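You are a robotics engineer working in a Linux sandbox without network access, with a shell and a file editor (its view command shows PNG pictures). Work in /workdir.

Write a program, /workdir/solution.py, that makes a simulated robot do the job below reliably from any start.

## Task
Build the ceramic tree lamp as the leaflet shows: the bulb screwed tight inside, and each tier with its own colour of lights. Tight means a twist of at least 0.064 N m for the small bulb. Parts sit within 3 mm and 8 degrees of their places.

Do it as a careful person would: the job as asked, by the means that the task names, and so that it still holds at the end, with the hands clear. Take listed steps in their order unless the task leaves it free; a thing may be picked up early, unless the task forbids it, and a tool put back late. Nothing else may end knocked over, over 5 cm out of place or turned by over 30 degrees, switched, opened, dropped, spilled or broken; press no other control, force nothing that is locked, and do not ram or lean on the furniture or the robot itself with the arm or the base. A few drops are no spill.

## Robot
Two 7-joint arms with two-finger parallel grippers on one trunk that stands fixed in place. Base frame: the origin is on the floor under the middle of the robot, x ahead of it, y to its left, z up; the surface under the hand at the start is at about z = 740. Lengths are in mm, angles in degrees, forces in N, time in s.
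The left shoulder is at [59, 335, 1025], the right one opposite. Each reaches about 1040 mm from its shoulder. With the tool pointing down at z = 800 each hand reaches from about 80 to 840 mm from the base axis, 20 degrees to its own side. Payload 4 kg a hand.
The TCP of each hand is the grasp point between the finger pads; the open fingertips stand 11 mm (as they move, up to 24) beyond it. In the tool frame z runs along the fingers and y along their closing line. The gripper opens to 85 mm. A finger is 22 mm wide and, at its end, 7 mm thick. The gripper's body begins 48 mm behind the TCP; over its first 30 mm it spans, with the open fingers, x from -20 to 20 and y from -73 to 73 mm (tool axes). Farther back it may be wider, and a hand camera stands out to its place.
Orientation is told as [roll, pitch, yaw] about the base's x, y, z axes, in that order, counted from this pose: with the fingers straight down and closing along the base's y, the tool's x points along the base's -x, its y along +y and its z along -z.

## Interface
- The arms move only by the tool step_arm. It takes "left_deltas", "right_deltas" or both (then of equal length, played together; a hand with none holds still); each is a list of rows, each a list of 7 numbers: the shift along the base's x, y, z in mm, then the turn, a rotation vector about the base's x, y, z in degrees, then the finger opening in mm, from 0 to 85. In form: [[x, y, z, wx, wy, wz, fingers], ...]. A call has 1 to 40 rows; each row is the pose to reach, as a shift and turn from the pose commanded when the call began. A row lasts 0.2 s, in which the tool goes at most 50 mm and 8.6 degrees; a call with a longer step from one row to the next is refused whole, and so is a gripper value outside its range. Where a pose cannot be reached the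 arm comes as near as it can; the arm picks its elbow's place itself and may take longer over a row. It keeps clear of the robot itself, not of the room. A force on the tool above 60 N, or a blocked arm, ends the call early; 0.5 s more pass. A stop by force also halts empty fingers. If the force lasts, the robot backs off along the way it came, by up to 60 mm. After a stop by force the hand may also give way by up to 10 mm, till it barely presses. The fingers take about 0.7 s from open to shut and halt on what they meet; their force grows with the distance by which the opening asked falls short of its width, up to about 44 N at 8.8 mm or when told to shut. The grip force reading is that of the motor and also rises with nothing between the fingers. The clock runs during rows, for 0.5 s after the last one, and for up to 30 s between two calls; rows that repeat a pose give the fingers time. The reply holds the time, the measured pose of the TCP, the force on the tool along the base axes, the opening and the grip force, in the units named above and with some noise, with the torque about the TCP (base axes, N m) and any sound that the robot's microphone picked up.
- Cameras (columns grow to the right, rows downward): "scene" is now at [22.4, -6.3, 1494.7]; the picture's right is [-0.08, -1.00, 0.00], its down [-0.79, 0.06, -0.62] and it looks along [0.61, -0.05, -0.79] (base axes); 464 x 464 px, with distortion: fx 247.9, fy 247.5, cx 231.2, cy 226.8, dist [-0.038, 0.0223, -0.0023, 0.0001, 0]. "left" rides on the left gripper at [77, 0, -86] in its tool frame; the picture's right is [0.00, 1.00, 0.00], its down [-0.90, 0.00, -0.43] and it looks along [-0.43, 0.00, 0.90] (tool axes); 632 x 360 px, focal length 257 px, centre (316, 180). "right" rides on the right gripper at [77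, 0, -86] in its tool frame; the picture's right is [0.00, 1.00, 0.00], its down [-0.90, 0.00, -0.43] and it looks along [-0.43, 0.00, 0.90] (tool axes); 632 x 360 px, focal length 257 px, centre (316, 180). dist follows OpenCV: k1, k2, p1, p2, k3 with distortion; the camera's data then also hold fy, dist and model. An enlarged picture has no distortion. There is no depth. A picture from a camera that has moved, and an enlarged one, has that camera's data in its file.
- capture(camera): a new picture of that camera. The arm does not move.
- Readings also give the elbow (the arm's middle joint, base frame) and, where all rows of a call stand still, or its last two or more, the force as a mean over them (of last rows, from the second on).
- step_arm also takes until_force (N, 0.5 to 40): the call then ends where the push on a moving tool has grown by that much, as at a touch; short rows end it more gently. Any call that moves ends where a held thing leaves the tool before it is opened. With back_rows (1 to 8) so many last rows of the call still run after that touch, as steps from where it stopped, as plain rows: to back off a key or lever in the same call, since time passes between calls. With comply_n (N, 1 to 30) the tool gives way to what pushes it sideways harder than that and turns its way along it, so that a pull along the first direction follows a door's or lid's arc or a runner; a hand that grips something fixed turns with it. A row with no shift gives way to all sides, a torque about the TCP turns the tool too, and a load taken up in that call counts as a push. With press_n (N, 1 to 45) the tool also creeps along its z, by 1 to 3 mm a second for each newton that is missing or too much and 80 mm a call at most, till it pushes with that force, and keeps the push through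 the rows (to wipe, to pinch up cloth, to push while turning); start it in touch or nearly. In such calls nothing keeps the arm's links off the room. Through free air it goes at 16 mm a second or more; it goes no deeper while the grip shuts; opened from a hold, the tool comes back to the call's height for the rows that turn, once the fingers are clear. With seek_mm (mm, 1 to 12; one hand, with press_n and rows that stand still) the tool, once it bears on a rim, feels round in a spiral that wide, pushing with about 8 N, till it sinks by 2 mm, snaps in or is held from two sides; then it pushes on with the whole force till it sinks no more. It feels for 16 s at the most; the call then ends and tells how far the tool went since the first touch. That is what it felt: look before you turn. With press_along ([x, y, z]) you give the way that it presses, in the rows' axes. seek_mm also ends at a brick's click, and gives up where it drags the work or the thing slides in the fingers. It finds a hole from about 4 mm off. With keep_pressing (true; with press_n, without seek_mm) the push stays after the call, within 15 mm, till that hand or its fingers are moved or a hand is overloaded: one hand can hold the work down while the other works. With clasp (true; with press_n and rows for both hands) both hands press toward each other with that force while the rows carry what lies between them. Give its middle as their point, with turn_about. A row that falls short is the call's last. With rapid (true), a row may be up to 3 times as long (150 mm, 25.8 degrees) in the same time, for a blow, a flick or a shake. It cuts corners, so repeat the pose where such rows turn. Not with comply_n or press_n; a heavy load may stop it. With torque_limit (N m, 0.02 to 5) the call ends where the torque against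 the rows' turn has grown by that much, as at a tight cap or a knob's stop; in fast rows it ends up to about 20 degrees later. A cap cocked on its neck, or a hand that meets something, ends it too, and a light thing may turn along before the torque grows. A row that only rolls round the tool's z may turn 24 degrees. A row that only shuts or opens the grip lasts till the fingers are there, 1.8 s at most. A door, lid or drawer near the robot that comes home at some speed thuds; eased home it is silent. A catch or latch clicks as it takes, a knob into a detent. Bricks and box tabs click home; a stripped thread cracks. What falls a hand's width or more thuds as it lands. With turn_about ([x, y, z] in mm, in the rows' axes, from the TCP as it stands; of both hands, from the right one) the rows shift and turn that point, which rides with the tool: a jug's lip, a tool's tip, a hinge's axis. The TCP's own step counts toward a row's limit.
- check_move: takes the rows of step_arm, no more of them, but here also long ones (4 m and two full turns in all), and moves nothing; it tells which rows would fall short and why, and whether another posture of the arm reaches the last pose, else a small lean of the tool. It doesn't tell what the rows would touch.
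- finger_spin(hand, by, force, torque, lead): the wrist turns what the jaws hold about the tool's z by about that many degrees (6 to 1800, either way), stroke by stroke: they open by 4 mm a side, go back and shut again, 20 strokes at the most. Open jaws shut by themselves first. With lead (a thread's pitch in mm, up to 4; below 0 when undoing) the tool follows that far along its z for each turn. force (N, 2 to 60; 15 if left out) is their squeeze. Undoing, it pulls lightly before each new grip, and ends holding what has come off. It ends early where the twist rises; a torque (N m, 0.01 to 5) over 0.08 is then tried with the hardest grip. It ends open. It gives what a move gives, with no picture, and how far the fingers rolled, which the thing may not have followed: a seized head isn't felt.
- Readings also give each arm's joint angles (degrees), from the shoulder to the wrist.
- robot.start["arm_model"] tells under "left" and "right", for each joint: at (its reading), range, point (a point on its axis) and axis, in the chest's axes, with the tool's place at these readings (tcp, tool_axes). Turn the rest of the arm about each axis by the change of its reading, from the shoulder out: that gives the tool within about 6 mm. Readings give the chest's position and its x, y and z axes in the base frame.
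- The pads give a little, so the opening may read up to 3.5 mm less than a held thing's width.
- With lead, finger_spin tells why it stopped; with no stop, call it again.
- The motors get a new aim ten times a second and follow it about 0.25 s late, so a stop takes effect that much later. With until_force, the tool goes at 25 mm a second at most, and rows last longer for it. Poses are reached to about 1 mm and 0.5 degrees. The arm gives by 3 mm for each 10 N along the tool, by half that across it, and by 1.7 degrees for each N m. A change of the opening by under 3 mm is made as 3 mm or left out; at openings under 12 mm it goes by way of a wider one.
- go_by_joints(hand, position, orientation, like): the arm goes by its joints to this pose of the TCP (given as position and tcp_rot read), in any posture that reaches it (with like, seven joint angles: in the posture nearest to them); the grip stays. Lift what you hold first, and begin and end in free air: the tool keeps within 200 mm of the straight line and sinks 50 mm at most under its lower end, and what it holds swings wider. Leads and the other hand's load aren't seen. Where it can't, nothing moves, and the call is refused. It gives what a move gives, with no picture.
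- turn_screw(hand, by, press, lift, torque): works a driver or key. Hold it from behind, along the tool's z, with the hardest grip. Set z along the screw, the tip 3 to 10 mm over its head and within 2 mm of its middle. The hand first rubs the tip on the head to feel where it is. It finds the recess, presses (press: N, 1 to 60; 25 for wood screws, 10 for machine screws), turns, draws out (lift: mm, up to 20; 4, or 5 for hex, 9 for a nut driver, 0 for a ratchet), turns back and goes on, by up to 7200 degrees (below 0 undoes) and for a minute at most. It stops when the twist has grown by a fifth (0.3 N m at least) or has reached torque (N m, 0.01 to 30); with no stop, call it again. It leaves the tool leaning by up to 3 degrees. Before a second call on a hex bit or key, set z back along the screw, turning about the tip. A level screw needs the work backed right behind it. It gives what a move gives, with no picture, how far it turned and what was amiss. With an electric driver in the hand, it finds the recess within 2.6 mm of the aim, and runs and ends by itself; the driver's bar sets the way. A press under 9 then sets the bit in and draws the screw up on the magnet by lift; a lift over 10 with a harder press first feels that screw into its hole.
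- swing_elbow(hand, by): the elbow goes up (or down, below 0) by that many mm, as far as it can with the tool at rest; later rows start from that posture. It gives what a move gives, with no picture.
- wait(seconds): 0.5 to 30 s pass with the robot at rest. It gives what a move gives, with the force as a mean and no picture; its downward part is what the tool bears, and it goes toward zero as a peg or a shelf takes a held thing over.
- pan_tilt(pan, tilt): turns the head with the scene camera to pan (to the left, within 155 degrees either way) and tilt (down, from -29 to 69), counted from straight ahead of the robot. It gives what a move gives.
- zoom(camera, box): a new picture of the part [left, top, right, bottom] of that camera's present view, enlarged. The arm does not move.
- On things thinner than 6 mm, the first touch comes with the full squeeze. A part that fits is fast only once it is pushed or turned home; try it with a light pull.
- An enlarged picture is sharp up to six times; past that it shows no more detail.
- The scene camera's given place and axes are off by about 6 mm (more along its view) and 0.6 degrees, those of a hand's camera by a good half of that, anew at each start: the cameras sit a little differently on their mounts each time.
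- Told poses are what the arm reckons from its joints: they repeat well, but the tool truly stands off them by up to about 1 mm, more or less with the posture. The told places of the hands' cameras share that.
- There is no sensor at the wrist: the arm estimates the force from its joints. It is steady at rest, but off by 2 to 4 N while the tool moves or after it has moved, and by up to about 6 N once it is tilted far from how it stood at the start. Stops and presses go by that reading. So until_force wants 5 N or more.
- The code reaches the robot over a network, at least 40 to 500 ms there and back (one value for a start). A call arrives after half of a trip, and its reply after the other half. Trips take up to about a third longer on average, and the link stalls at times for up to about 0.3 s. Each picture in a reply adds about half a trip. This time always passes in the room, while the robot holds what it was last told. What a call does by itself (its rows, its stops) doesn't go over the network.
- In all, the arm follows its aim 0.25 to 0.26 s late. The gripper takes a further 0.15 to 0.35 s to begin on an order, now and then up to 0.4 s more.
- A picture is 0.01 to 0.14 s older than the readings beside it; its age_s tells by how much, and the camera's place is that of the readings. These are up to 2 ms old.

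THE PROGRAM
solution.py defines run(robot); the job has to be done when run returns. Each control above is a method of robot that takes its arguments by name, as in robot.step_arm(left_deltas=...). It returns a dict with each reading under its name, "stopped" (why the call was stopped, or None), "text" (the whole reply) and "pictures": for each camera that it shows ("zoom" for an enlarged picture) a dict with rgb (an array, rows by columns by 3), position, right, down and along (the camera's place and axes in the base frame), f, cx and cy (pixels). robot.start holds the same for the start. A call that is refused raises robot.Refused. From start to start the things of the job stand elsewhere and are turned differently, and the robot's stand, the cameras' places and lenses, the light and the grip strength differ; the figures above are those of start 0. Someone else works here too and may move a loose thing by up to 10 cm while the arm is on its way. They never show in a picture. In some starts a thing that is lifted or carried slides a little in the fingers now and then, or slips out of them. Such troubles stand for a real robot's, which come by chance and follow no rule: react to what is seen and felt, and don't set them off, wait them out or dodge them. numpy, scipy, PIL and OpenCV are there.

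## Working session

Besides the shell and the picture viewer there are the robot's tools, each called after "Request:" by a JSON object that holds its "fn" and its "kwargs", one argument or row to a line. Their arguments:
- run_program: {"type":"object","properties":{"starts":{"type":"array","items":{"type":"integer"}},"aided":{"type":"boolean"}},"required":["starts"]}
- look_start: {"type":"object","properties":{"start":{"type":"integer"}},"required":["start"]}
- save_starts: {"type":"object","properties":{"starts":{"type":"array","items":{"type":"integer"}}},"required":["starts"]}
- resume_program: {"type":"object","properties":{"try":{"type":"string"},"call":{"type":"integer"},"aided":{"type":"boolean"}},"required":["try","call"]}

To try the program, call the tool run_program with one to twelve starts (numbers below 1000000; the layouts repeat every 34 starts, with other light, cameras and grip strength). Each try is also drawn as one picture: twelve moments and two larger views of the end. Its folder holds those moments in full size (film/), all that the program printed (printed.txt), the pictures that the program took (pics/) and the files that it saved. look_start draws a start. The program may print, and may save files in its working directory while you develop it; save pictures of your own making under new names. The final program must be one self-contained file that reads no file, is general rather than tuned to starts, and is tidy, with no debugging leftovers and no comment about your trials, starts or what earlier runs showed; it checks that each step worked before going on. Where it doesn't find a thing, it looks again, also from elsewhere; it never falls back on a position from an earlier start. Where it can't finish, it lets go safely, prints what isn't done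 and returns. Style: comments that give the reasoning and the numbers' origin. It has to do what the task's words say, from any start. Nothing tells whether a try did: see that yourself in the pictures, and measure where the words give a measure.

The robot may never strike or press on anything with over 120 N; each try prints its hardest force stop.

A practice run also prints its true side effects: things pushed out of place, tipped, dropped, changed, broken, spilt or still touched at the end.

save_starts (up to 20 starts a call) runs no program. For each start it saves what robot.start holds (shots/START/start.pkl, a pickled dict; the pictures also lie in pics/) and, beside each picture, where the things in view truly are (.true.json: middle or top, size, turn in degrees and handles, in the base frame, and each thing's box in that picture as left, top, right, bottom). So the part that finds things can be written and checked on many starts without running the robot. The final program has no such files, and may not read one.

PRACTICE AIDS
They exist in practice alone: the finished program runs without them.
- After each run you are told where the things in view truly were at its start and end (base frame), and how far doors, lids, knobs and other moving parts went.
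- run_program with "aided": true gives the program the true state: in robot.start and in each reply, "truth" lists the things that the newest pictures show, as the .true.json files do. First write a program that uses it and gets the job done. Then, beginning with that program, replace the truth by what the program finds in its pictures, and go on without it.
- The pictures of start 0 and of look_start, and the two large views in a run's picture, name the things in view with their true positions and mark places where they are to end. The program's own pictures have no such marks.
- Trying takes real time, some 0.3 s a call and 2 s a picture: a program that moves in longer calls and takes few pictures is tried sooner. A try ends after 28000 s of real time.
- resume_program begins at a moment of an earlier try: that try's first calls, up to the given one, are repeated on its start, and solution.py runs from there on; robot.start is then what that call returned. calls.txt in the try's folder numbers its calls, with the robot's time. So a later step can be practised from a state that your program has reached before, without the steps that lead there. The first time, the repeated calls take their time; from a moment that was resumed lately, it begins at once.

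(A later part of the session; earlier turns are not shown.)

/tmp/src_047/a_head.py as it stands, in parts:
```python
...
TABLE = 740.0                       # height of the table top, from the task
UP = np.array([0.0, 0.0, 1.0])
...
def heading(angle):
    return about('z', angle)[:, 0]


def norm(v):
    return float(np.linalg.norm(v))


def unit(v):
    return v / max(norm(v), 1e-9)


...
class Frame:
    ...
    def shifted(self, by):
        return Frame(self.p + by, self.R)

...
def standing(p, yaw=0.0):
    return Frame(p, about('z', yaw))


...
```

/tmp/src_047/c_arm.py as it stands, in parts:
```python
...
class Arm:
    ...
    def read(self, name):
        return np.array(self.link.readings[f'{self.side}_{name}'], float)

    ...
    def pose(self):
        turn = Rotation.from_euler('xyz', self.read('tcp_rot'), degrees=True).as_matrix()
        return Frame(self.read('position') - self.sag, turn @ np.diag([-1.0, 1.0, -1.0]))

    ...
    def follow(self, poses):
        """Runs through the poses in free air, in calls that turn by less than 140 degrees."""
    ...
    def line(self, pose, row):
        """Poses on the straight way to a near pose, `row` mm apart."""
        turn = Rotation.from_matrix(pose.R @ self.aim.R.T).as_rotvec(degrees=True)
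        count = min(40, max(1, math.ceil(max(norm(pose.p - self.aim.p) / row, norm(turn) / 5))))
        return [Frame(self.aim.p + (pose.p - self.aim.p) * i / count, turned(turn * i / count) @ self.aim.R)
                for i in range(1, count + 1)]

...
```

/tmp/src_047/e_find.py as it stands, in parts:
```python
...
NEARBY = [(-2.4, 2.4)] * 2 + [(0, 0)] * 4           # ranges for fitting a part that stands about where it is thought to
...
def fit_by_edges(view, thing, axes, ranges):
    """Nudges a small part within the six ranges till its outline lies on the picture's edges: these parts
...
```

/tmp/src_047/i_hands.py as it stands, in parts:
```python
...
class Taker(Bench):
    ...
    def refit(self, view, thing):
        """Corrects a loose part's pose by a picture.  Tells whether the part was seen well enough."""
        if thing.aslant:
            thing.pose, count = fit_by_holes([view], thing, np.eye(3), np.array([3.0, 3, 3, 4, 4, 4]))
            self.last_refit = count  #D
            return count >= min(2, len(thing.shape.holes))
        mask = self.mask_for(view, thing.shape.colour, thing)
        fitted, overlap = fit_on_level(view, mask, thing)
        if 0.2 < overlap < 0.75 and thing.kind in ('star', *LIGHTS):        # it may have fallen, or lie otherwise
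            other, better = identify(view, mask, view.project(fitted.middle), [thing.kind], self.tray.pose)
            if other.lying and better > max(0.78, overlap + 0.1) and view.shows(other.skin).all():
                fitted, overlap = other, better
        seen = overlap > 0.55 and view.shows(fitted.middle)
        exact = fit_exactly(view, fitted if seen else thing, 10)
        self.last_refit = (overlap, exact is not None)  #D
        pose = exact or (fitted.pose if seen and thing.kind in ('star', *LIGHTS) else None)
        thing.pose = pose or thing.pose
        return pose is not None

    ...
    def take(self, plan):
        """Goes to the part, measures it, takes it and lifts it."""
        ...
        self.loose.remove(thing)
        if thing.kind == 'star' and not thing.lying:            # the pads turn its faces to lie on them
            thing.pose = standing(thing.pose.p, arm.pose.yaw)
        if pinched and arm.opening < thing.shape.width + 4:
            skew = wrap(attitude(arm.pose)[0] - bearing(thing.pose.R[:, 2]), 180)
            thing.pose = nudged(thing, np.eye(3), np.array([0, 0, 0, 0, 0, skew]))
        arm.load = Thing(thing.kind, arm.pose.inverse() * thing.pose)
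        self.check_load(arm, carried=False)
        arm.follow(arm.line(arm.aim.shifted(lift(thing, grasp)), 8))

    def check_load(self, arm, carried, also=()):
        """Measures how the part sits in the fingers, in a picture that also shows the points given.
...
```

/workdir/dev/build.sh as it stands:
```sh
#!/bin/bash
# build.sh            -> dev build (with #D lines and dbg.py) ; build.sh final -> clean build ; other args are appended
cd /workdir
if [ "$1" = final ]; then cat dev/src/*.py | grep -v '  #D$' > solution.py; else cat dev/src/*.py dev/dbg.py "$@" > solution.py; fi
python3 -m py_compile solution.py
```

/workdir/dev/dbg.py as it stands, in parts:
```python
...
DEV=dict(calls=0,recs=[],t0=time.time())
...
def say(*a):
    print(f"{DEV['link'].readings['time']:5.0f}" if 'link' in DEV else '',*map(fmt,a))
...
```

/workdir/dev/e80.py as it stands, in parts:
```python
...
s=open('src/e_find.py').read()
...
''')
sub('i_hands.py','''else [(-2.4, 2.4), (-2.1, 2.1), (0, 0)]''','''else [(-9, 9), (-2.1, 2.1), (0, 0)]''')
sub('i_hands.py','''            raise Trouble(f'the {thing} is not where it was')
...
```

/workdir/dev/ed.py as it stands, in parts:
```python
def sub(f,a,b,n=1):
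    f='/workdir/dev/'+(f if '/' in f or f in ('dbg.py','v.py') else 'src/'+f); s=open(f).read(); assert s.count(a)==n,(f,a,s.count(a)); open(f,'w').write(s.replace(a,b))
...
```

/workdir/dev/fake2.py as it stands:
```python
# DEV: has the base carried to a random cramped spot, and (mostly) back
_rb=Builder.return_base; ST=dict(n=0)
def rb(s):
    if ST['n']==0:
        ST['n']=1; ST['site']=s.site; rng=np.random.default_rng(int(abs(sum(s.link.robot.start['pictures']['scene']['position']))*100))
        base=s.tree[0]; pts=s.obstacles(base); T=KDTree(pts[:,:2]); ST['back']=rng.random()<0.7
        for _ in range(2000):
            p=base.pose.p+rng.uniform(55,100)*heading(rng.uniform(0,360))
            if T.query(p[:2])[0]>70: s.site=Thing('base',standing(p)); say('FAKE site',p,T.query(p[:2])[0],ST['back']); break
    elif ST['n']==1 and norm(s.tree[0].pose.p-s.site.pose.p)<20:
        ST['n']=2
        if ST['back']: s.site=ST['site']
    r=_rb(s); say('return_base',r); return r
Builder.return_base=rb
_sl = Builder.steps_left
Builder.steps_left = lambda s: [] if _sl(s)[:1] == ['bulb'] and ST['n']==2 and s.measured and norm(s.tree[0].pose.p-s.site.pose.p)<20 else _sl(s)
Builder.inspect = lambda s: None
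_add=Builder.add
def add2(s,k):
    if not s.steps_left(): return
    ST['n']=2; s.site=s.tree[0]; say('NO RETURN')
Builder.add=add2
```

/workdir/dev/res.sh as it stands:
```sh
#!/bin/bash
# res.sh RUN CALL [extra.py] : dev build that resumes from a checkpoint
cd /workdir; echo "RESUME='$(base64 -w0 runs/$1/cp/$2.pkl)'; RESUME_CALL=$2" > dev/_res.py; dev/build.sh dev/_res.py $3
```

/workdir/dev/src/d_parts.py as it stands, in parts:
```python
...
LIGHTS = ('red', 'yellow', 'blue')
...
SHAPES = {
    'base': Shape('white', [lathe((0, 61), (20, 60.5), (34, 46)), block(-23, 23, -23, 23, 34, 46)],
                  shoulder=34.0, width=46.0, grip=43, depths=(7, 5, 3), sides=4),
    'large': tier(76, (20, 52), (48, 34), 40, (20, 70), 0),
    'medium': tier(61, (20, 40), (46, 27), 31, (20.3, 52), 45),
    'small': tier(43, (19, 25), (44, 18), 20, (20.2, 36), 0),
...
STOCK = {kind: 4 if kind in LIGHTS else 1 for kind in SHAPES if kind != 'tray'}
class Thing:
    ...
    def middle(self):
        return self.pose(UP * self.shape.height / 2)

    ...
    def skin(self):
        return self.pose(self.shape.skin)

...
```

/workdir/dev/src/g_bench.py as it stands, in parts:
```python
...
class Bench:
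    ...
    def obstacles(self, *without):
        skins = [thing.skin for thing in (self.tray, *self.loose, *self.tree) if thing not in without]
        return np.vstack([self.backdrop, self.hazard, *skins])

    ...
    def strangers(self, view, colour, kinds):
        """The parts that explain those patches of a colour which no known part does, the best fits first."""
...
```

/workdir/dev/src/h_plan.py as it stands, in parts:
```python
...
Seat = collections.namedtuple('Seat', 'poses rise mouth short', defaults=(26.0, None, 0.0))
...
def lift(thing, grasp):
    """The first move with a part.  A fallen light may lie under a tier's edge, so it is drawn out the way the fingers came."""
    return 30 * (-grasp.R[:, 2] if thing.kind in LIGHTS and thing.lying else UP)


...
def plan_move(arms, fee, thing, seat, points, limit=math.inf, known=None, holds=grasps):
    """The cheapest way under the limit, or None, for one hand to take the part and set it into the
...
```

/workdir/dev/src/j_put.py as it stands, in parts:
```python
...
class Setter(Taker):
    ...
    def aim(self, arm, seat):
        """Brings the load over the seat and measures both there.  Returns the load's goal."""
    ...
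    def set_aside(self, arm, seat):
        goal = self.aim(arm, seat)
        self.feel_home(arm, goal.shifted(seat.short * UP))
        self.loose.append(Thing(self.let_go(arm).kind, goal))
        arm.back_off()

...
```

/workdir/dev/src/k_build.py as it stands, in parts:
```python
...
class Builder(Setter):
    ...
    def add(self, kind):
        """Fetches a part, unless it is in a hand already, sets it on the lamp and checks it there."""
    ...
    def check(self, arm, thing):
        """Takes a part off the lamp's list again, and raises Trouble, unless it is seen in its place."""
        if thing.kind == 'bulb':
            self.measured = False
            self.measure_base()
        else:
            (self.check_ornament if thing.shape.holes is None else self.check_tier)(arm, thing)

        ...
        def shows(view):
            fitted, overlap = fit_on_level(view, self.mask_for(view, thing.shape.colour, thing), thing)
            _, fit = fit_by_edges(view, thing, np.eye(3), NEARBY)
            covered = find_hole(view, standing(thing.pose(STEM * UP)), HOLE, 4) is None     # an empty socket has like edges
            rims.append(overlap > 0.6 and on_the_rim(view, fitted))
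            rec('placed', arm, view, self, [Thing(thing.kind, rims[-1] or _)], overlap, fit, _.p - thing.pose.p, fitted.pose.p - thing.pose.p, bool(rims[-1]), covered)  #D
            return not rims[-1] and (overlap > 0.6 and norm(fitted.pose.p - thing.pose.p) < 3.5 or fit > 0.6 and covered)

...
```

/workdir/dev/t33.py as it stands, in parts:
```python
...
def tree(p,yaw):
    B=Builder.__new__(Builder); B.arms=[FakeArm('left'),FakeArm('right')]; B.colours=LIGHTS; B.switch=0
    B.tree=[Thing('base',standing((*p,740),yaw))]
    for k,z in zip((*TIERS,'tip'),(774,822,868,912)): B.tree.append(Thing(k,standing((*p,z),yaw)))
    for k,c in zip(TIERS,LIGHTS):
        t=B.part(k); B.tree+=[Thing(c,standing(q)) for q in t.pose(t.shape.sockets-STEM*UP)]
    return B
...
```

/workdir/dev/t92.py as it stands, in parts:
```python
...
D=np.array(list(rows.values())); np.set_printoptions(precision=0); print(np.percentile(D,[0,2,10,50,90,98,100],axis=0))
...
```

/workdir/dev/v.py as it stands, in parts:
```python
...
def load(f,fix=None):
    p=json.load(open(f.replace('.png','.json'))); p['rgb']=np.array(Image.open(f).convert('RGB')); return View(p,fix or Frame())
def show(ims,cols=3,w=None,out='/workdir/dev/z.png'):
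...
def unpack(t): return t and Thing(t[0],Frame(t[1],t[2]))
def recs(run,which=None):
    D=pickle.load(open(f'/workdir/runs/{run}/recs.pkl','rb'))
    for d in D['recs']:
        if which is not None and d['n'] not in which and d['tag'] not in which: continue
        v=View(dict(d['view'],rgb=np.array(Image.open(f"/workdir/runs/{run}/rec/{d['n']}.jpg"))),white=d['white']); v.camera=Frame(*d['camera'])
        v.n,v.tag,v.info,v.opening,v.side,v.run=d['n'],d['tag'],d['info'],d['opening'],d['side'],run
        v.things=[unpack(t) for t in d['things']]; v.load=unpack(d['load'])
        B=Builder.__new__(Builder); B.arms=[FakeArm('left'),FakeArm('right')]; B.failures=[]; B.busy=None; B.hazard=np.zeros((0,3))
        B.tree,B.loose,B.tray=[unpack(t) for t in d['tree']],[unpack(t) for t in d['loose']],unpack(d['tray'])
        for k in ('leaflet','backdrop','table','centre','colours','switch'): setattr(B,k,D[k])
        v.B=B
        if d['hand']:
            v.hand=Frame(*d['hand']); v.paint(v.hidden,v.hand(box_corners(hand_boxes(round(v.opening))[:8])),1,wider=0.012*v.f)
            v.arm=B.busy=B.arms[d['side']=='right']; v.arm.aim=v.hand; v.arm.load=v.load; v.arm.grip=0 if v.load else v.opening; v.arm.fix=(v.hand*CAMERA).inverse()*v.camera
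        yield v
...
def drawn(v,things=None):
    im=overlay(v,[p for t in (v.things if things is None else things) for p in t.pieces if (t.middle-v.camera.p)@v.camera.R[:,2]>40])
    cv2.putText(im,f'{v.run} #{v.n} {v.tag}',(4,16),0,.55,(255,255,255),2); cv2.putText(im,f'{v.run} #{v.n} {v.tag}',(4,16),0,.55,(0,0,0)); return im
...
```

```bash
cd /workdir; for s in 374 380 384 389 392; do echo == $s; awk '/FAKE/{p=1} p' runs/059_start$s/log.txt | grep -v "== step" | cut -c1-120 | head -24; done; grep -h -E "Trying|NO RET" runs/059_*/log.txt
```

```text
== 374
   87 FAKE site [766.7 -111.2 740.0] 72.53 True
   87 take base right 1.09 [46.5 8.0 -0.0] [696.5 -123.5 797.8] 46.00 16.00
   92   #3 wide
   92   #4 close (0.83 True) [-0.0 0.0 0.0] -0.08
   99   #5 gripped 0.55 [2.8 -1.9 0.0] [0.0 0.0 0.0] 46.10
  101 put base [766.7 -111.2 740.0] [46.7 8.1 -0.2]
  104   #6 hover 0.80 [-1.1 1.4 -3.9] [-0.0 1.5 0.0] 46.10
  113   feel [0.0 0.0 0.0] 0.00 -2.54 [0.3 -0.8 -2.3] 46.10
  116 return_base True
  119   #7 base [765.5 -112.6 740.0] -133.56
  119 take base right 1.10 [46.4 8.0 -0.0] [764.1 -114.1 797.8] 46.00 16.00
  122   #8 wide
  122   #9 close (0.88 True) [-0.4 0.0 0.0] 0.01
  130   #10 gripped 0.56 [3.0 1.0 0.0] [0.0 0.0 0.0] 46.10
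  131 put base [697.8 -122.4 740.0] [46.5 8.3 0.4]
  135   #11 hover 0.82 [-1.5 -1.2 -3.6] [0.0 2.0 0.0] 46.10
  142   feel [0.0 0.0 0.0] 0.00 -1.65 [0.3 0.1 -1.0] 46.10
  145 return_base True
  148   #12 base [695.9 -124.0 740.0] -133.50
The lamp is built.
  148 END real 106.71 cpu 21.84
== 380
  116 FAKE site [684.8 -35.1 740.0] 83.58 True
  116 take base right 0.07 [45.1 0.0 -0.0] [654.1 -80.9 797.9] 46.00 16.00
  122   #3 wide
  122   #4 close (0.80 True) [0.4 0.5 0.0] 1.22
  128   #5 gripped 0.56 [2.0 0.6 0.0] [0.0 0.0 0.0] 46.40
  129 put base [684.8 -35.1 740.0] [44.9 0.2 0.2]
  133   #6 hover 0.64 [-0.0 -0.4 -3.9] [0.0 0.0 0.0] 46.40
  140   feel [0.0 0.0 0.0] 0.00 -3.75 [1.3 -0.1 -0.2] 46.40
  143 return_base True
  146   #7 base [683.5 -36.9 740.0] -135.40
  146 take base right 0.06 [44.6 0.0 -0.0] [683.5 -36.9 797.9] 46.00 16.00
  148   #8 wide
  148   #9 close (0.81 True) [0.3 -0.2 0.0] 0.36
  154   #10 gripped 0.58 [1.7 1.2 0.0] [0.0 0.0 0.0] 46.00
  156 put base [654.2 -81.7 740.0] [44.5 0.1 0.0]
  159   #11 hover 0.62 [0.0 -0.8 -3.6] [0.0 0.0 0.0] 46.00
  167   feel [0.0 0.0 0.0] 0.00 -3.57 [1.1 2.9 -3.5] 46.00
  170 return_base True
  173   #12 base [652.3 -82.8 740.0] -135.50
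The lamp is built.
  173 END real 119.35 cpu 20.68
== 384
   94 FAKE site [576.6 -159.8 740.0] 84.89 True
   94 take base left 0.52 [314.1 4.0 -0.0] [576.4 -78.6 797.9] 46.00 16.00
  101   #3 wide
  101   #4 close (0.93 True) [0.4 -0.1 0.0] 0.13
  109   #5 gripped 0.57 [3.3 0.4 0.0] [0.0 0.0 0.0] 45.90
  112 put base [576.6 -159.8 740.0] [314.1 3.9 -0.1]
  117   #6 hover 0.67 [-0.0 -1.2 -1.5] [0.0 0.0 0.0] 45.90
  126   feel [0.0 0.0 0.0] 0.00 -1.67 [0.3 -0.2 -3.0] 45.90
  131 return_base True
calibration right [ 1.3  2.3 -0.8 -0.3 -0.1 -0.  -2.6  1.7  0.3  0. ] [482.   19.4 758.3] 73 0.14742452727543567
  187   #7 base [575.2 -159.2 740.0] -135.97
  187 take base right 0.08 [44.0 0.0 -0.0] [575.2 -159.2 797.9] 46.00 16.00
  195   #8 wide
  195   #9 close (0.87 True) [0.2 0.4 0.0] 0.10
  203   #10 gripped 0.61 [2.0 0.4 0.0] [0.0 0.0 0.0] 45.90
  206    STOP step_arm stopped in row 4 (right hand): the held thing left the tool; the commanded pose is now the measur
Trying again: the base has slipped out.
  207 TROUBLE ([575.7 -159.1 828.5] 0.00)
  220 straighten right [-31.2 21.6 45.8 96.2 -10.6 88.4 16.6] [-62.2 18.3 2.3 95.0 -0.3 87.0 1.5]
  220   #11 over 19
  236   #12 base [575.9 -158.9 740.0] -136.33
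  236 take base right 0.08 [43.7 0.0 -0.0] [575.9 -158.9 797.9] 46.00 16.00
  243   #13 wide
  243   #14 close (0.87 True) [-0.6 0.1 0.0] -0.13
== 389
  147 FAKE site [774.7 -91.3 740.0] 74.28 True
  147 take base right 2.05 [40.2 8.0 -0.0] [705.5 -77.2 797.8] 46.00 16.00
  152   #3 wide
  152   #4 close (0.87 True) [0.2 -0.1 0.0] -0.08
  162   #5 gripped 0.52 [3.5 1.5 0.0] [0.0 0.0 0.0] 46.00
  164 put base [774.7 -91.3 740.0] [40.3 8.1 0.1]
  169   #6 hover 0.81 [-1.1 -1.4 -3.3] [0.0 1.5 0.0] 46.00
  178   feel [0.0 0.0 0.0] 0.00 -1.79 [-0.5 0.0 -0.5] 46.00
  181 return_base True
  184   #7 base [772.2 -93.5 740.0] -139.65
  184 take base right 1.66 [40.3 8.0 -0.0] [770.6 -94.8 797.8] 46.00 16.00
  188   #8 wide
  188   #9 close (0.88 True) [0.1 0.2 0.0] -0.09
  197   #10 gripped 0.55 [2.9 -1.3 0.0] [0.0 0.0 0.0] 46.00
  199 put base [706.2 -75.8 740.0] [40.3 8.4 0.2]
  204   #11 hover 0.79 [-0.8 1.4 -3.0] [0.0 1.0 0.0] 46.00
  213   feel [0.0 0.0 0.0] 0.00 -2.39 [0.2 -0.6 -0.2] 46.00
  216 return_base True
  220   #12 base [704.4 -77.7 740.0] -139.33
The lamp is built.
  220 END real 132.49 cpu 21.80
== 392
   80 FAKE site [686.9 -184.2 740.0] 76.85 False
   80 take base right 0.11 [44.2 0.0 -0.0] [622.5 -217.7 797.9] 46.00 16.00
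   85   #3 wide
   85   #4 close (0.88 True) [-0.1 0.2 0.0] 0.10
   91   #5 gripped 0.57 [1.2 0.2 0.0] [0.0 0.0 0.0] 45.90
   93 put base [686.9 -184.2 740.0] [43.9 0.1 -0.2]
   96   #6 hover 0.57 [0.0 0.3 -3.1] [0.0 0.0 0.0] 45.90
  104   feel [0.0 0.0 0.0] 0.00 -3.23 [1.3 -0.3 -3.2] 45.90
  106 return_base True
  109   #7 base [685.6 -185.0 740.0] -135.72
  109 return_base False
The lamp is built.
  109 END real 88.25 cpu 19.61
Trying again: the base has slipped out.
Trying again: the fingers did not close on the base.
```

```bash
cd /workdir; f=$(grep -l "did not close" runs/059_*/log.txt); echo $f; awk '/FAKE/{p=1} p' $f | grep -v "== step" | cut -c1-260 | head -30
```

```text
runs/059_start388/log.txt
  115 FAKE site [675.8 -23.4 740.0] 71.18 False
  115 take base right 0.08 [46.8 0.0 -0.0] [666.9 -80.6 797.9] 46.00 16.00
  120   #3 wide
  120   #4 close (0.78 True) [0.1 0.2 0.0] 0.67
  126 right_position: [668.3, -76.9, 809.5] | right_tcp_rot: [-0.1, 0.4, -132.5] | right_ft_force: [-2.9, 1.7, 15.5] | right_mean force: [-3.31, 1.1, 12.59] | right_wrist_torque: [-0.2, 0.12, 0.04] | right_grip_width: 0.0 | right_grasp_force: 32.1 | right join
Trying again: the fingers did not close on the base.
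  129 TROUBLE ([666.8 -80.6 842.8] 62.30)
  134   #5 over 19
  145   #6 base [641.5 -81.1 740.0] -133.89
  145 take base right 0.08 [46.1 0.0 -0.0] [641.5 -81.1 797.9] 46.00 16.00
  150   #7 wide
  150   #8 close (0.74 True) [-0.5 0.2 0.0] 0.23
  157   #9 gripped 0.59 [2.2 -0.6 0.0] [0.0 0.0 0.0] 46.10
  159 put base [675.8 -23.4 740.0] [46.2 -0.0 0.3]
  162   #10 hover 0.67 [-0.0 1.2 -0.4] [0.0 0.0 0.0] 46.10
  169   feel [0.0 0.0 0.0] 0.00 -0.63 [0.8 1.3 -1.4] 46.10
  173 return_base True
  175   #11 base [675.4 -25.6 740.0] -133.76
  175 return_base False
The lamp is built.
  175 END real 122.04 cpu 24.85
```

```bash
cd /workdir; cat > dev/x1.py <<'EOF'
_resumed=resumed
def resumed(robot):
    B=_resumed(robot); B.site=Thing('base',B.tree[0].pose); return B
EOF
dev/res.sh 058_start482 69 dev/x1.py
```

```text
(no output)
```

Request:
{"fn": "resume_program", "kwargs": {
  "try": "058_start482",
  "call": 69
}}

```text
start 482: the program ran to its end; ended at 1151 s after 571 calls; force stops 0; side effects: none; picture: runs/060_start482/film.png
truly, at the start (base frame, mm): lamp base middle [654.0, -81.0, 763.0], turned -135.0 degrees; large tree tier middle [818.0, 53.0, 770.0], turned -130.0 degrees; red twist light middle [669.0, 217.0, 758.0], turned 34.0 degrees; red twist light middle [379.0, -118.0, 758.0], turned 32.0 degrees; red twist light middle [416.0, -162.0, 758.0], turned -91.0 degrees; medium tree tier middle [563.0, -225.0, 769.0], turned -134.0 degrees; yellow twist light middle [387.0, -43.0, 758.0], turned 91.0 degrees; yellow twist light middle [537.0, 103.0, 758.0], turned 122.0 degrees; yellow twist light middle [601.0, 164.0, 758.0], turned 158.0 degrees; yellow twist light middle [644.0, 81.0, 765.0], turned -135.0 degrees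; small tree tier middle [403.0, -265.0, 768.0], turned -110.0 degrees; blue twist light middle [723.0, 150.0, 758.0], turned 55.0 degrees; blue twist light middle [471.0, -162.0, 758.0], turned -158.0 degrees; blue twist light middle [695.0, 192.0, 758.0], turned -28.0 degrees; blue twist light middle [775.0, -126.0, 758.0], turned 81.0 degrees; tree tip middle [719.0, 255.0, 761.0], turned 90.0 degrees
truly, at the end (base frame, mm): lamp base middle [650.0, -80.0, 763.0], turned -143.0 degrees; large tree tier middle [650.0, -80.0, 804.0], turned -143.0 degrees; red twist light middle [609.0, -25.0, 801.0], turned 19.0 degrees; red twist light middle [707.0, -38.0, 801.0], turned -117.0 degrees; red twist light middle [693.0, -136.0, 801.0], turned -151.0 degrees; medium tree tier middle [650.0, -81.0, 851.0], turned -143.0 degrees; yellow twist light middle [658.0, -29.0, 849.0], turned 167.0 degrees; yellow twist light middle [599.0, -74.0, 849.0], turned 122.0 degrees; yellow twist light middle [702.0, -88.0, 849.0], turned 157.0 degrees; yellow twist light middle [643.0, -132.0, 849.0], turned -90.0 degrees; small tree tier middle [650.0, -81.0, 896.0], turned -143.0 degrees; blue twist light middle [679.0, -59.0, 895.0], turned 59.0 degrees; blue twist light middle [672.0, -109.0, 895.0], turned 172.0 degrees; blue twist light middle [629.0, -52.0, 895.0], turned -74.0 degrees; blue twist light middle [622.0, -102.0, 895.0], turned 82.0 degrees; tree tip middle [650.0, -81.0, 933.0], turned 37.0 degrees
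```

```bash
cd /workdir; grep -E "Trying|take base|put base|put bulb|take bulb|#[0-9]+ base|built|Given" runs/060_start482/log.txt | cut -c1-140
```

```text
  126 take bulb right 7.65 [29.6 32.0 -0.0] [758.0 167.7 769.9] 21.60 16.00
  146 put bulb [654.2 -81.2 777.0] [120.1 -58.0 -0.1]
Trying again: the hole for the bulb is not where it was.
  171 put bulb [537.6 -153.9 750.9] [284.9 32.0 -0.1]
  213   #9 base [679.0 -175.2 740.0] -135.05
  213 take base right 0.10 [45.0 0.0 -0.0] [679.0 -175.2 797.9] 46.00 16.00
  228 put base [654.2 -81.2 740.0] [44.9 -0.1 0.4]
  245   #14 base [652.8 -83.0 740.0] -135.42
  245 take bulb right 6.95 [105.0 -8.0 -0.0] [527.9 -117.6 769.2] 21.60 16.00
  266 put bulb [652.8 -83.0 777.0] [315.0 82.0 -0.0]
  294   #20 base [651.4 -83.1 740.0] -135.72
  461   #21 base [650.2 -80.5 740.0] -143.23
Trying again: the grip on the star has to be chosen anew.
The lamp is built.
```

```bash
cd /workdir/dev; cat > t104.py <<'EOF'
from v import *
import os
out=[]
for f in sorted(glob.glob('/workdir/runs/0[3-5]*/recs.pkl')):
    run=f.split('/')[-2]
    if run[:3] in ('055','056','059'): continue
    log=open(f.replace('recs.pkl','log.txt')).read()
    try: D=pickle.load(open(f,'rb'))['recs']
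    except Exception: continue
    if 'FAKE' in log or not D or D[0]['tag']!='over': continue
    for i,d in enumerate(D):
        if d['tag']!='over' or i<2: continue
        seg=log[:log.find(f"#{d['n']} over")]
        last=seg[seg.rfind('Trying again'):].split('\n')[0]
        if 'slipped' in seg or 'in its place' in seg or 'go home' in seg: break
        old=[unpack(t) for t in D[i-1]['loose']+D[i-1]['tree']+D[i-2]['loose']+D[max(i-3,0)]['loose']]; new=[unpack(t) for t in d['loose']]; tree=[unpack(t) for t in d['tree']]
        for t in new:
            same=[o for o in old if o.kind==t.kind]
            if same and min(norm(o.middle-t.middle) for o in same)>12 and not (t.kind=='bulb' and 'put bulb' in seg[-900:]):
                gone=[o for o in same if all(norm(o.middle-n.middle)>12 for n in new+tree if n.kind==t.kind)]
                if not gone: continue
                o=min(gone,key=lambda o:norm(o.middle-t.middle))
                others=[x for x in new+tree if x is not t]+[unpack(d['tray'])]
                gap=min((cdist(t.skin[:,:2],x.skin[::3,:2]).min(),x.kind) for x in others)
                print(run,t.kind,'tree',len(tree),'moved',round(norm((o.middle-t.middle)[:2])),'gap',round(gap[0]),gap[1],'axis-r',tree and round(norm((t.middle-tree[0].pose.p)[:2])-t.shape.radius),'lying'*t.lying,last[14:60])
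EOF
python3 t104.py | sort -k2,2 -k4,4n | cut -c1-150
```

```text
038_start429 large tree 2 moved 29 gap 22 blue axis-r 107  something has been moved near the large tier.
058_start489 medium tree 7 moved 30 gap 30 large axis-r 106  the fingers met something on their way to the 
032_start398 small tree 12 moved 45 gap 61 tray axis-r 265  something has been moved near the small tier.
038_start426 tip tree 6 moved 91 gap 48 tray axis-r 180  something has been moved near the red light.
```

```bash
cd /workdir/dev; cat > t104.py <<'EOF'
from v import *
import os,re
N=0
for f in sorted(glob.glob('/workdir/runs/0[3-5]*/recs.pkl')):
    run=f.split('/')[-2]
    if run[:3] in ('055','056','059'): continue
    log=open(f.replace('recs.pkl','log.txt')).read()
    try: D=pickle.load(open(f,'rb'))['recs']
    except Exception: continue
    if 'FAKE' in log or len(D)<20 or D[0]['tag']!='over': continue
    N+=1
    first=[unpack(t) for t in D[1]['loose']]; known=[(t.kind,t.middle[:2]) for t in first]
    for i,d in enumerate(D):
        if i<2 or d['tag'] not in ('over','close','base'): continue
        seg=log[:log.find(f"#{d['n']} {d['tag']}")]
        last=seg[seg.rfind('Trying again'):].split('\n')[0]
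        if 'slipped' in seg or 'in its place' in seg or 'go home' in seg: break
        puts=[(k,np.array(p.split(),float)[:2]) for k,p in re.findall(r'put (\w+)[a-z ]* \[(.*?)\]',seg)]
        new=[unpack(t) for t in d['loose']]; tree=[unpack(t) for t in d['tree']]
        for t in new+tree[:1]:
            if t.kind=='bulb' and any(k=='bulb' for k,_ in puts): continue
            if all(k!=t.kind or norm(p-t.middle[:2])>12 for k,p in known+puts):
                known.append((t.kind,t.middle[:2]))
                gone=[o for o in first if o.kind==t.kind and all(norm(o.middle-n.middle)>12 for n in new if n.kind==t.kind)] or [t]
                o=min(gone,key=lambda o:norm(o.middle-t.middle))
                others=[x for x in new+tree if x is not t]+[unpack(d['tray'])]
                gap=min((cdist(t.skin[:,:2],x.skin[::3,:2]).min(),x.kind) for x in others)
                print(run,t.kind,'tree',len(tree),'moved',round(norm((o.middle-t.middle)[:2])),'gap',round(gap[0]),gap[1],'axis-r',tree and round(norm((t.middle-tree[0].pose.p)[:2])-t.shape.radius),'lying'*t.lying,last[14:60])
print(N)
EOF
python3 t104.py | sort -k2,2 -k4,4n | cut -c1-150
```

```text
87
038_start424 base tree 1 moved 43 gap 13 medium axis-r -61  something has been moved near the bulb.
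057_start475 base tree 1 moved 77 gap 24 medium axis-r -61  the hole for the bulb is not where it was.
058_start482 base tree 1 moved 99 gap 6 medium axis-r -61  the hole for the bulb is not where it was.
038_start427 blue tree 1 moved 12 gap 46 bulb axis-r 354  
058_start482 blue tree 15 moved 15 gap 23 tray axis-r 333 lying the hole for the bulb is not where it was.
038_start429 large tree 2 moved 29 gap 22 blue axis-r 107  something has been moved near the large tier.
058_start489 medium tree 7 moved 30 gap 30 large axis-r 106  the fingers met something on their way to the 
032_start398 small tree 12 moved 45 gap 61 tray axis-r 265  something has been moved near the small tier.
038_start426 tip tree 6 moved 91 gap 48 tray axis-r 180  something has been moved near the red light.
```

```bash
cd /workdir/dev; cat > t105.py <<'EOF'
from v import *
import re
for run in ['058_start481','058_start492','057_start468','057_start471','057_start473']:
    log=open(f'/workdir/runs/{run}/log.txt').read(); D=pickle.load(open(f'/workdir/runs/{run}/recs.pkl','rb'))['recs']
    print(run,re.findall(r'Trying again: (.*)',log))
    for i,d in enumerate(D):
        if i>1 and d['tag']=='over':
            old=[unpack(t) for t in D[i-1]['loose']]; new=[unpack(t) for t in d['loose']]
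            print('  ',d['n'],len(d['tree']),[(t.kind,t.middle.round().tolist(),t.lying) for t in old if all(norm(t.middle-n.middle)>5 for n in new)],'->',[(t.kind,t.middle.round().tolist(),t.lying) for t in new if all(norm(t.middle-n.middle)>5 for n in old)])
EOF
python3 t105.py | cut -c1-300
```

```text
058_start481 ['something has been moved near the blue light.']
   95 14 [] -> []
058_start492 ['something has been moved near the bulb.', 'something has been moved near the yellow light.']
   4 1 [] -> []
   79 11 [] -> []
057_start468 ['something has been moved near the yellow light.', 'the yellow light is not where it was.']
   75 11 [] -> []
   79 11 [] -> []
057_start471 ['something has been moved near the yellow light.', 'the grip on the star has to be chosen anew.']
   71 11 [] -> []
057_start473 ['the yellow light is not where it was.']
   76 11 [] -> []
```

```bash
cd /workdir/dev; cat > t106.py <<'EOF'
from v import *
ims=[]
for run,ns in (('057_start468',[78]),('057_start473',[75])):
    for v in recs(run,ns): print(v.tag,v.info); ims.append(drawn(v))
for run,ns in (('058_start481',[94]),('058_start492',[3,78]),('057_start471',[70])):
    for v in recs(run,ns):
        st=[o for c in ('green',*LIGHTS) for o in v.B.strangers(v,c,STOCK)]; print(run,v.tag,[(o.kind,o.middle.round(),o.lying) for o in st]); ims.append(drawn(v,st))
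show(ims,3,560)
EOF
python3 t106.py | cut -c1-300
```

```text
unseen ((0.47 False))
unseen ((0.45 False))
058_start481 wide [('red', array([ 330., -167.,  747.]), True), ('yellow', array([468., -57., 758.]), False)]
058_start492 wide [('star', array([852.,  38., 767.]), False)]
058_start492 wide [('yellow', array([817., 113., 747.]), True)]
057_start471 wide [('star', array([821.,  77., 767.]), False)]
```

View /workdir/dev/z.png

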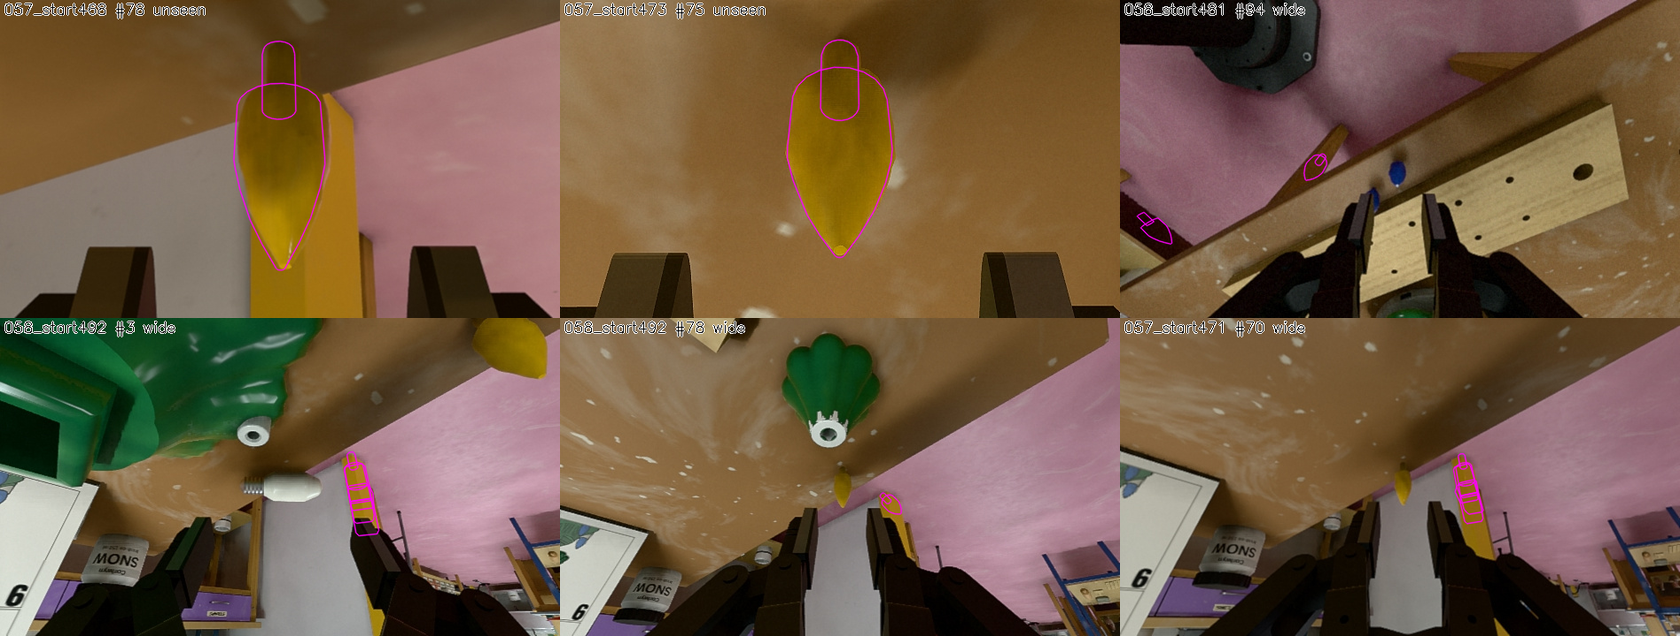

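```bash
cd /workdir/dev; sed -n 249,298p src/e_find.py; sed -n 16,100p src/b_view.py; cat > t107.py <<'EOF'
from v import *
ims=[]
for f in sorted(glob.glob('/workdir/runs/0[3-6]*/recs.pkl')):
    run=f.split('/')[-2]
    try: D=pickle.load(open(f,'rb'))['recs']
    except Exception: continue
    ns=[d['n'] for d in D if d['tag']=='unseen' and d['things'][0][0] in LIGHTS]
    for v in recs(run,ns):
        t=v.things[0]; p,fit=fit_by_edges(v,t,np.eye(3),[(-6,6),(-6,6),*[(0,0)]*4]); print(run,v.n,t.kind,t.lying,v.info,round(fit,2),(p.p-t.pose.p).round(1)); ims.append(drawn(v,[Thing(t.kind,p)]))
show(ims,4,400)
EOF
python3 t107.py
```

```text
def nudged(thing, axes, x):
    """The part's pose, shifted along the axes by x[:3] and turned about them, at its grip, by x[3:]."""
    pivot, R = thing.pose(thing.shape.grip * UP), turned(axes @ x[3:])
    return Frame(pivot + axes @ x[:3] + R @ (thing.pose.p - pivot), R @ thing.pose.R)


def fit_by_holes(views, thing, axes, spread):
    """Nudges a tier or the tip, by about `spread`, onto its holes, which a picture gives to
    about 0.25.  Returns the pose and how many holes were seen."""
    found = [(view, hole, view.project(seen)) for view in views for hole in thing.shape.holes
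             if (seen := find_hole(view, thing.pose * Frame(hole), thing.shape.bore, 8)) is not None]

    def misses(x):
        pose = nudged(thing, axes, x)
        off = [(view.project(pose(hole)) - uv) / view.scale(pose(hole)) for view, hole, uv in found]
        return np.r_[np.ravel(off) / 0.25, x / spread]

    return nudged(thing, axes, least_squares(misses, np.zeros(6), loss='soft_l1').x), len(found)


def fit_by_edges(view, thing, axes, ranges):
    """Nudges a small part within the six ranges till its outline lies on the picture's edges: these parts
    mirror what is round them, so their colour is no exact guide.  Returns the pose and the fit, 0 to 1."""
    x = np.zeros(6)
    coarse = [np.arange(low, high + 0.01, step) for (low, high), step in zip(ranges, (0.3, 0.3, 0.3, 2, 2, 2))]
    fine = [np.linspace(-0.75, 0.75, 7) * (steps[1] - steps[0]) if len(steps) > 1 else [0] for steps in coarse]
    for steps in (coarse, fine):
        pose = nudged(thing, axes, x)
        points, normals = contour(view, Thing(thing.kind, pose).pieces, 0.7)
        seen = view.shows(points)
        if seen.sum() < 20:
            return thing.pose, 0.0
        points, normals = pose.inverse()(points[seen]), normals[seen]
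        shifts, turns = (x[i:i + 3] + np.array(list(itertools.product(*steps[i:i + 3]))) for i in (0, 3))
        fits = np.array([edge_strength(view, nudged(thing, axes, np.r_[0, 0, 0, turn])(points)
                                       + (shifts @ axes.T)[:, None], normals) for turn in turns])
        # Parts seldom turn in the fingers, so a turn has to fit plainly better.
        i, j = np.unravel_index((fits - 0.02 * np.abs(turns).sum(1, keepdims=True)).argmax(), fits.shape)
        x = np.r_[shifts[j], turns[i]]
    return nudged(thing, axes, x), float(fits[i, j])


def on_the_rim(view, thing):
    """A light or the star that has missed its hole stands a stem's length higher, but may look as if it were in.
    Returns that pose if the hole shows beside it or the outline, then 7 % larger, fits plainly better; else None."""
    sight = view.camera.p - thing.middle
    high = Thing(thing.kind, thing.pose.shifted(sight * STEM / sight[2]))
    (_, low_fit), (pose, fit) = (fit_by_edges(view, part, np.eye(3), NEARBY) for part in (thing, high))
    empty = find_hole(view, standing(thing.pose(STEM * UP)), TRAY_HOLE, 18) is not None
    return pose if fit > 0.5 and (empty or fit > low_fit + 0.08) else None
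class View:
    """A picture without distortion and the camera that took it, which truly sits at `fix` in its told frame."""

    def __init__(self, picture, fix=Frame(), white=1.0):
        self.rgb, self.white = np.asarray(picture['rgb']), white
        self.size = np.array(self.rgb.shape[1::-1])
        self.told = Frame(picture['position'], np.array([picture[k] for k in ('right', 'down', 'along')]).T)
        self.camera = self.told * fix
        self.f = float(picture['f'])
        self.middle = np.array([picture['cx'], picture['cy']]) - 0.5        # pixel 0 spans 0 to 1
        self.hidden = np.zeros(self.rgb.shape[:2], np.uint8)                # what the hand covers

    def project(self, points):
        seen = (np.asarray(points, float) - self.camera.p) @ self.camera.R
        return self.f * seen[..., :2] / np.maximum(seen[..., 2:], 1) + self.middle

    def rays(self, uv):
        uv = (np.asarray(uv, float) - self.middle) / self.f
        return np.concatenate([uv, np.ones_like(uv[..., :1])], -1) @ self.camera.R.T

    def at_height(self, uv, z):
        rays = self.rays(uv)
        return self.camera.p + rays * (z - self.camera.p[2]) / np.minimum(rays[..., 2:], -1e-3)

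    def scale(self, point):
        """Pixels to the mm at that point."""
        return self.f / max(1.0, (point - self.camera.p) @ self.camera.R[:, 2])

    def shows(self, points):
        uv = self.project(points)
        inside = np.all((uv > 0) & (uv < self.size - 1), axis=-1)
        u, v = np.moveaxis(np.clip(uv, 0, self.size - 1).astype(int), -1, 0)
        return inside & (self.hidden[v, u] == 0)

    def sample(self, image, points):
        """The image's values at a two-dimensional array of points."""
        return cv2.remap(image, self.project(points).astype(np.float32), None, cv2.INTER_LINEAR)

    def tint(self, points):
        """The middling colour at a two-dimensional array of points, with green as 1."""
        colour = np.median(self.sample(self.rgb, points)[self.shows(points)], axis=0)
        return colour / colour[1]

    def paint(self, image, pieces, value, wider=0):
        """Paints the outlines of convex pieces into an image of the picture's size."""
        for piece in pieces:
            ahead = (piece - self.camera.p) @ self.camera.R[:, 2] - 25      # what is nearer than 25 is cut off
            if ahead.max() <= 0:
                continue
            cuts = [(piece[i] * ahead[j] - piece[j] * ahead[i]) / (ahead[j] - ahead[i])
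                    for i in np.flatnonzero(ahead <= 0) for j in np.flatnonzero(ahead > 0)]
            outline = cv2.convexHull(self.project(np.vstack([piece[ahead > 0], *cuts])).astype(np.int32))
            cv2.fillConvexPoly(image, outline, value)
            if wider:
                cv2.polylines(image, [outline], True, value, 2 * int(wider) + 1)

    def channels(self):
        return np.moveaxis(cv2.GaussianBlur(self.rgb.astype(np.float32), (0, 0), 0.8) / self.white, 2, 0) + 2

    def pale(self):
        """Bright for white and for wood, dark for holes and strong colours."""
        return np.ascontiguousarray(np.minimum(self.channels[0], self.channels[1]))

    def slopes(self):
        """The relative change of each colour from pixel to pixel, along u and along v."""
        levels = cv2.GaussianBlur(np.log(self.rgb.astype(np.float32) + 20), (0, 0), 1.3)
        return np.gradient(levels, axis=1), np.gradient(levels, axis=0)

    def mask(self, colour):
        """Where the picture has this colour.  The bounds are ratios, which shade hardly changes,
        and lie midway between the parts' colours and those of the table and the tray."""
        r, g, b = self.channels
        bright = np.percentile(r[::4, ::4], 85)
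        found = {'red': lambda: (r > 2.1 * g) & (r > 2.3 * b) & (r > 0.2 * bright),
                 'blue': lambda: (b > 1.4 * g) & (b > 1.5 * r) & (b > 0.12 * bright),
                 'yellow': lambda: (g > 0.5 * r) & (g < r) & (((r + g) / 2 - 2 * b > 0.28 * bright)
                                                              | (g < 0.74 * r) & (b < 0.39 * r) & (r > 0.8 * bright)),
                 'green': lambda: (g > 1.2 * r) & (g > 1.15 * b) & (g > 0.07 * bright),
                 'white': lambda: (b > 0.78 * r) & (abs(g - r) < 0.16 * g) & (g > 0.6 * bright),
                 'shaded white': lambda: (b > 0.75 * r) & (b > 0.72 * g) & (g > 0.9 * r) & (g > 0.42 * bright)}[colour]()
        return np.where(self.hidden, UNKNOWN, found).astype(np.uint8)

031_start392 77 yellow False ((0.00 False)) 0.08 [-0.5  4.6  0. ]
032_start400 76 yellow False ((0.42 False)) 0.7 [0.2 0.8 0. ]
032_start405 75 yellow False ((0.53 False)) 0.67 [0.3 0.1 0. ]
048_start490 74 yellow False ((0.53 False)) 0.65 [ 0.4 -0.5  0. ]
048_start490 78 yellow False ((0.48 False)) 0.68 [-1.  0.  0.]
055_start388 80 yellow False ((0.53 False)) 0.64 [1. 0. 0.]
057_start468 78 yellow False ((0.47 False)) 0.66 [-0.5  0.6  0. ]
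057_start473 75 yellow False ((0.45 False)) 0.69 [-0.3  0.2  0. ]
```

View /workdir/dev/z.png

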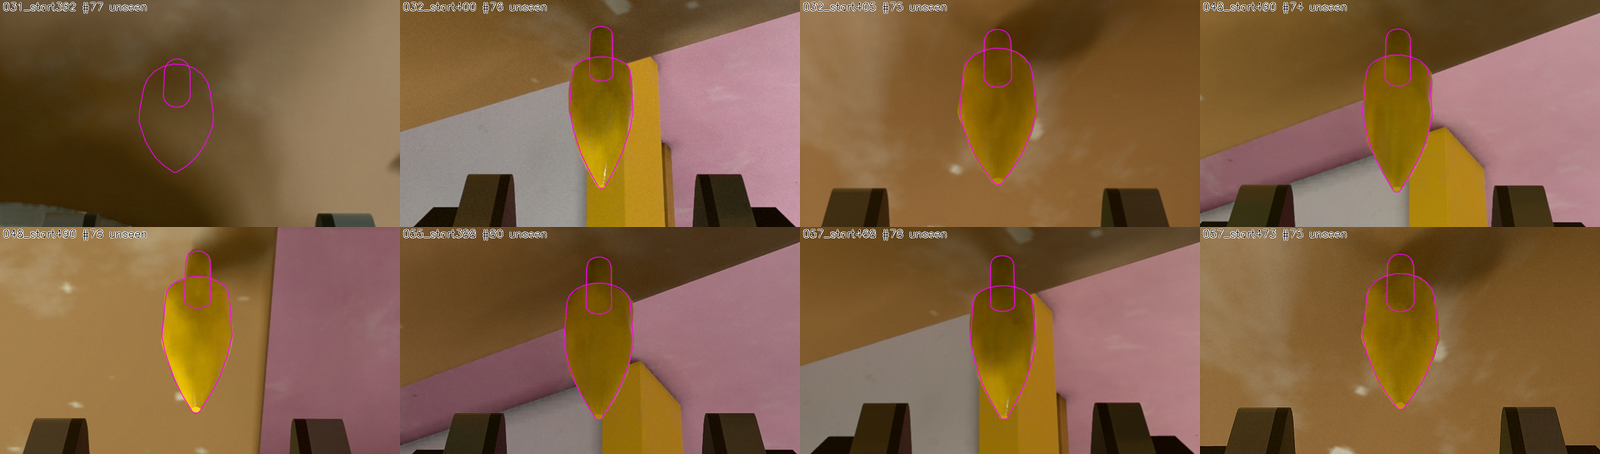

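```bash
cd /workdir/dev; grep -n "^NEARBY" src/*.py; cat > e88.py <<'EOF'
from ed import *
sub('i_hands.py',"""        seen = overlap > 0.55 and view.shows(fitted.middle)
""","""        if 0.3 < overlap <= 0.55 and thing.kind in LIGHTS:                  # shade or the room behind may spoil its colour
            pose, overlap = fit_by_edges(view, thing, np.eye(3), NEARBY)
            fitted = Thing(thing.kind, pose)
        seen = overlap > 0.55 and view.shows(fitted.middle)
""")
sub('i_hands.py',"""        arm.follow(arm.line(arm.aim.shifted(lift(thing, grasp)), 8))

""","""        if len(self.tree) > 2 and thing.shape.holes is not None and thing.pose.p[2] < TABLE + 3:
            self.draw_out(arm, thing)
        arm.follow(arm.line(arm.aim.shifted(lift(thing, grasp)), 8))

    def draw_out(self, arm, thing):
        \"\"\"A tier or the tip that has come to stand partly under the tree's edge would lift that along.\"\"\"
        out = thing.pose.p - self.tree[0].pose.p
        under = SHAPES['large'].radius + thing.shape.radius + 4 - norm(out)
        if under > 0:
            arm.follow(arm.line(arm.aim.shifted(5 * UP), 5))
            arm.follow(arm.line(arm.aim.shifted(under * unit(out)), 4))

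""")
EOF
python3 e88.py; cat > t108.py <<'EOF'
from v import *
for run,n in (('031_start392',77),('032_start400',76),('032_start405',75),('048_start490',74),('048_start490',78),('057_start468',78),('057_start473',75)):
    for v in recs(run,[n]):
        t=min((o for o in v.B.loose if o.kind=='yellow'),key=lambda o:norm(o.pose.p-v.things[0].pose.p)); p=t.pose.p; print(run,v.B.refit(v,t),v.B.last_refit,t.pose.p-p)
EOF
python3 t108.py
```

```text
src/e_find.py:4:NEARBY = [(-2.4, 2.4)] * 2 + [(0, 0)] * 4           # ranges for fitting a part that stands about where it is thought to
031_start392 False (0.0, False) [0. 0. 0.]
032_start400 True (0.7025305033320396, False) [0.23 0.75 0.  ]
032_start405 True (0.6686498789100263, False) [0.3  0.07 0.  ]
048_start490 True (0.6486322410713791, False) [ 0.38 -0.53  0.  ]
048_start490 True (0.6796372478855778, False) [-0.98  0.    0.  ]
057_start468 True (0.6647908237403827, False) [-0.45  0.6   0.  ]
057_start473 True (0.6897141041704818, False) [-0.3   0.22  0.  ]
```

```bash
cd /workdir; cat > dev/fake3.py <<'EOF'
# DEV: sets the medium tier right beside the base before the large one goes on
_add=Builder.add; ST=set()
def add2(s,kind):
    if kind=='large' and not ST:
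        ST.add(1); t=next(t for t in s.loose if t.kind=='medium'); b=s.tree[0].pose.p
        pts=s.obstacles(t,*s.tree); T=KDTree(pts[:,:2])
        spots=sorted((b+126*heading(a) for a in range(0,360,5)),key=lambda p:norm(p-t.pose.p)); spots=[p for p in spots if T.query(p[:2])[0]>66]
        for p in spots[:6]:
            seat=Seat([standing(p,t.pose.yaw)]); plan=plan_move(s.arms,s.fee,t,seat,s.obstacles(t))
            if plan: say('FAKE move',p); s.take(plan); s.set_aside(plan.arm,seat); break
    _add(s,kind)
Builder.add=add2
_sl = Builder.steps_left
Builder.steps_left = lambda s: [] if _sl(s)[:1] == ['yellow'] else _sl(s)
Builder.inspect = lambda s: None
EOF
dev/build.sh dev/fake3.py
```

```text
(no output)
```

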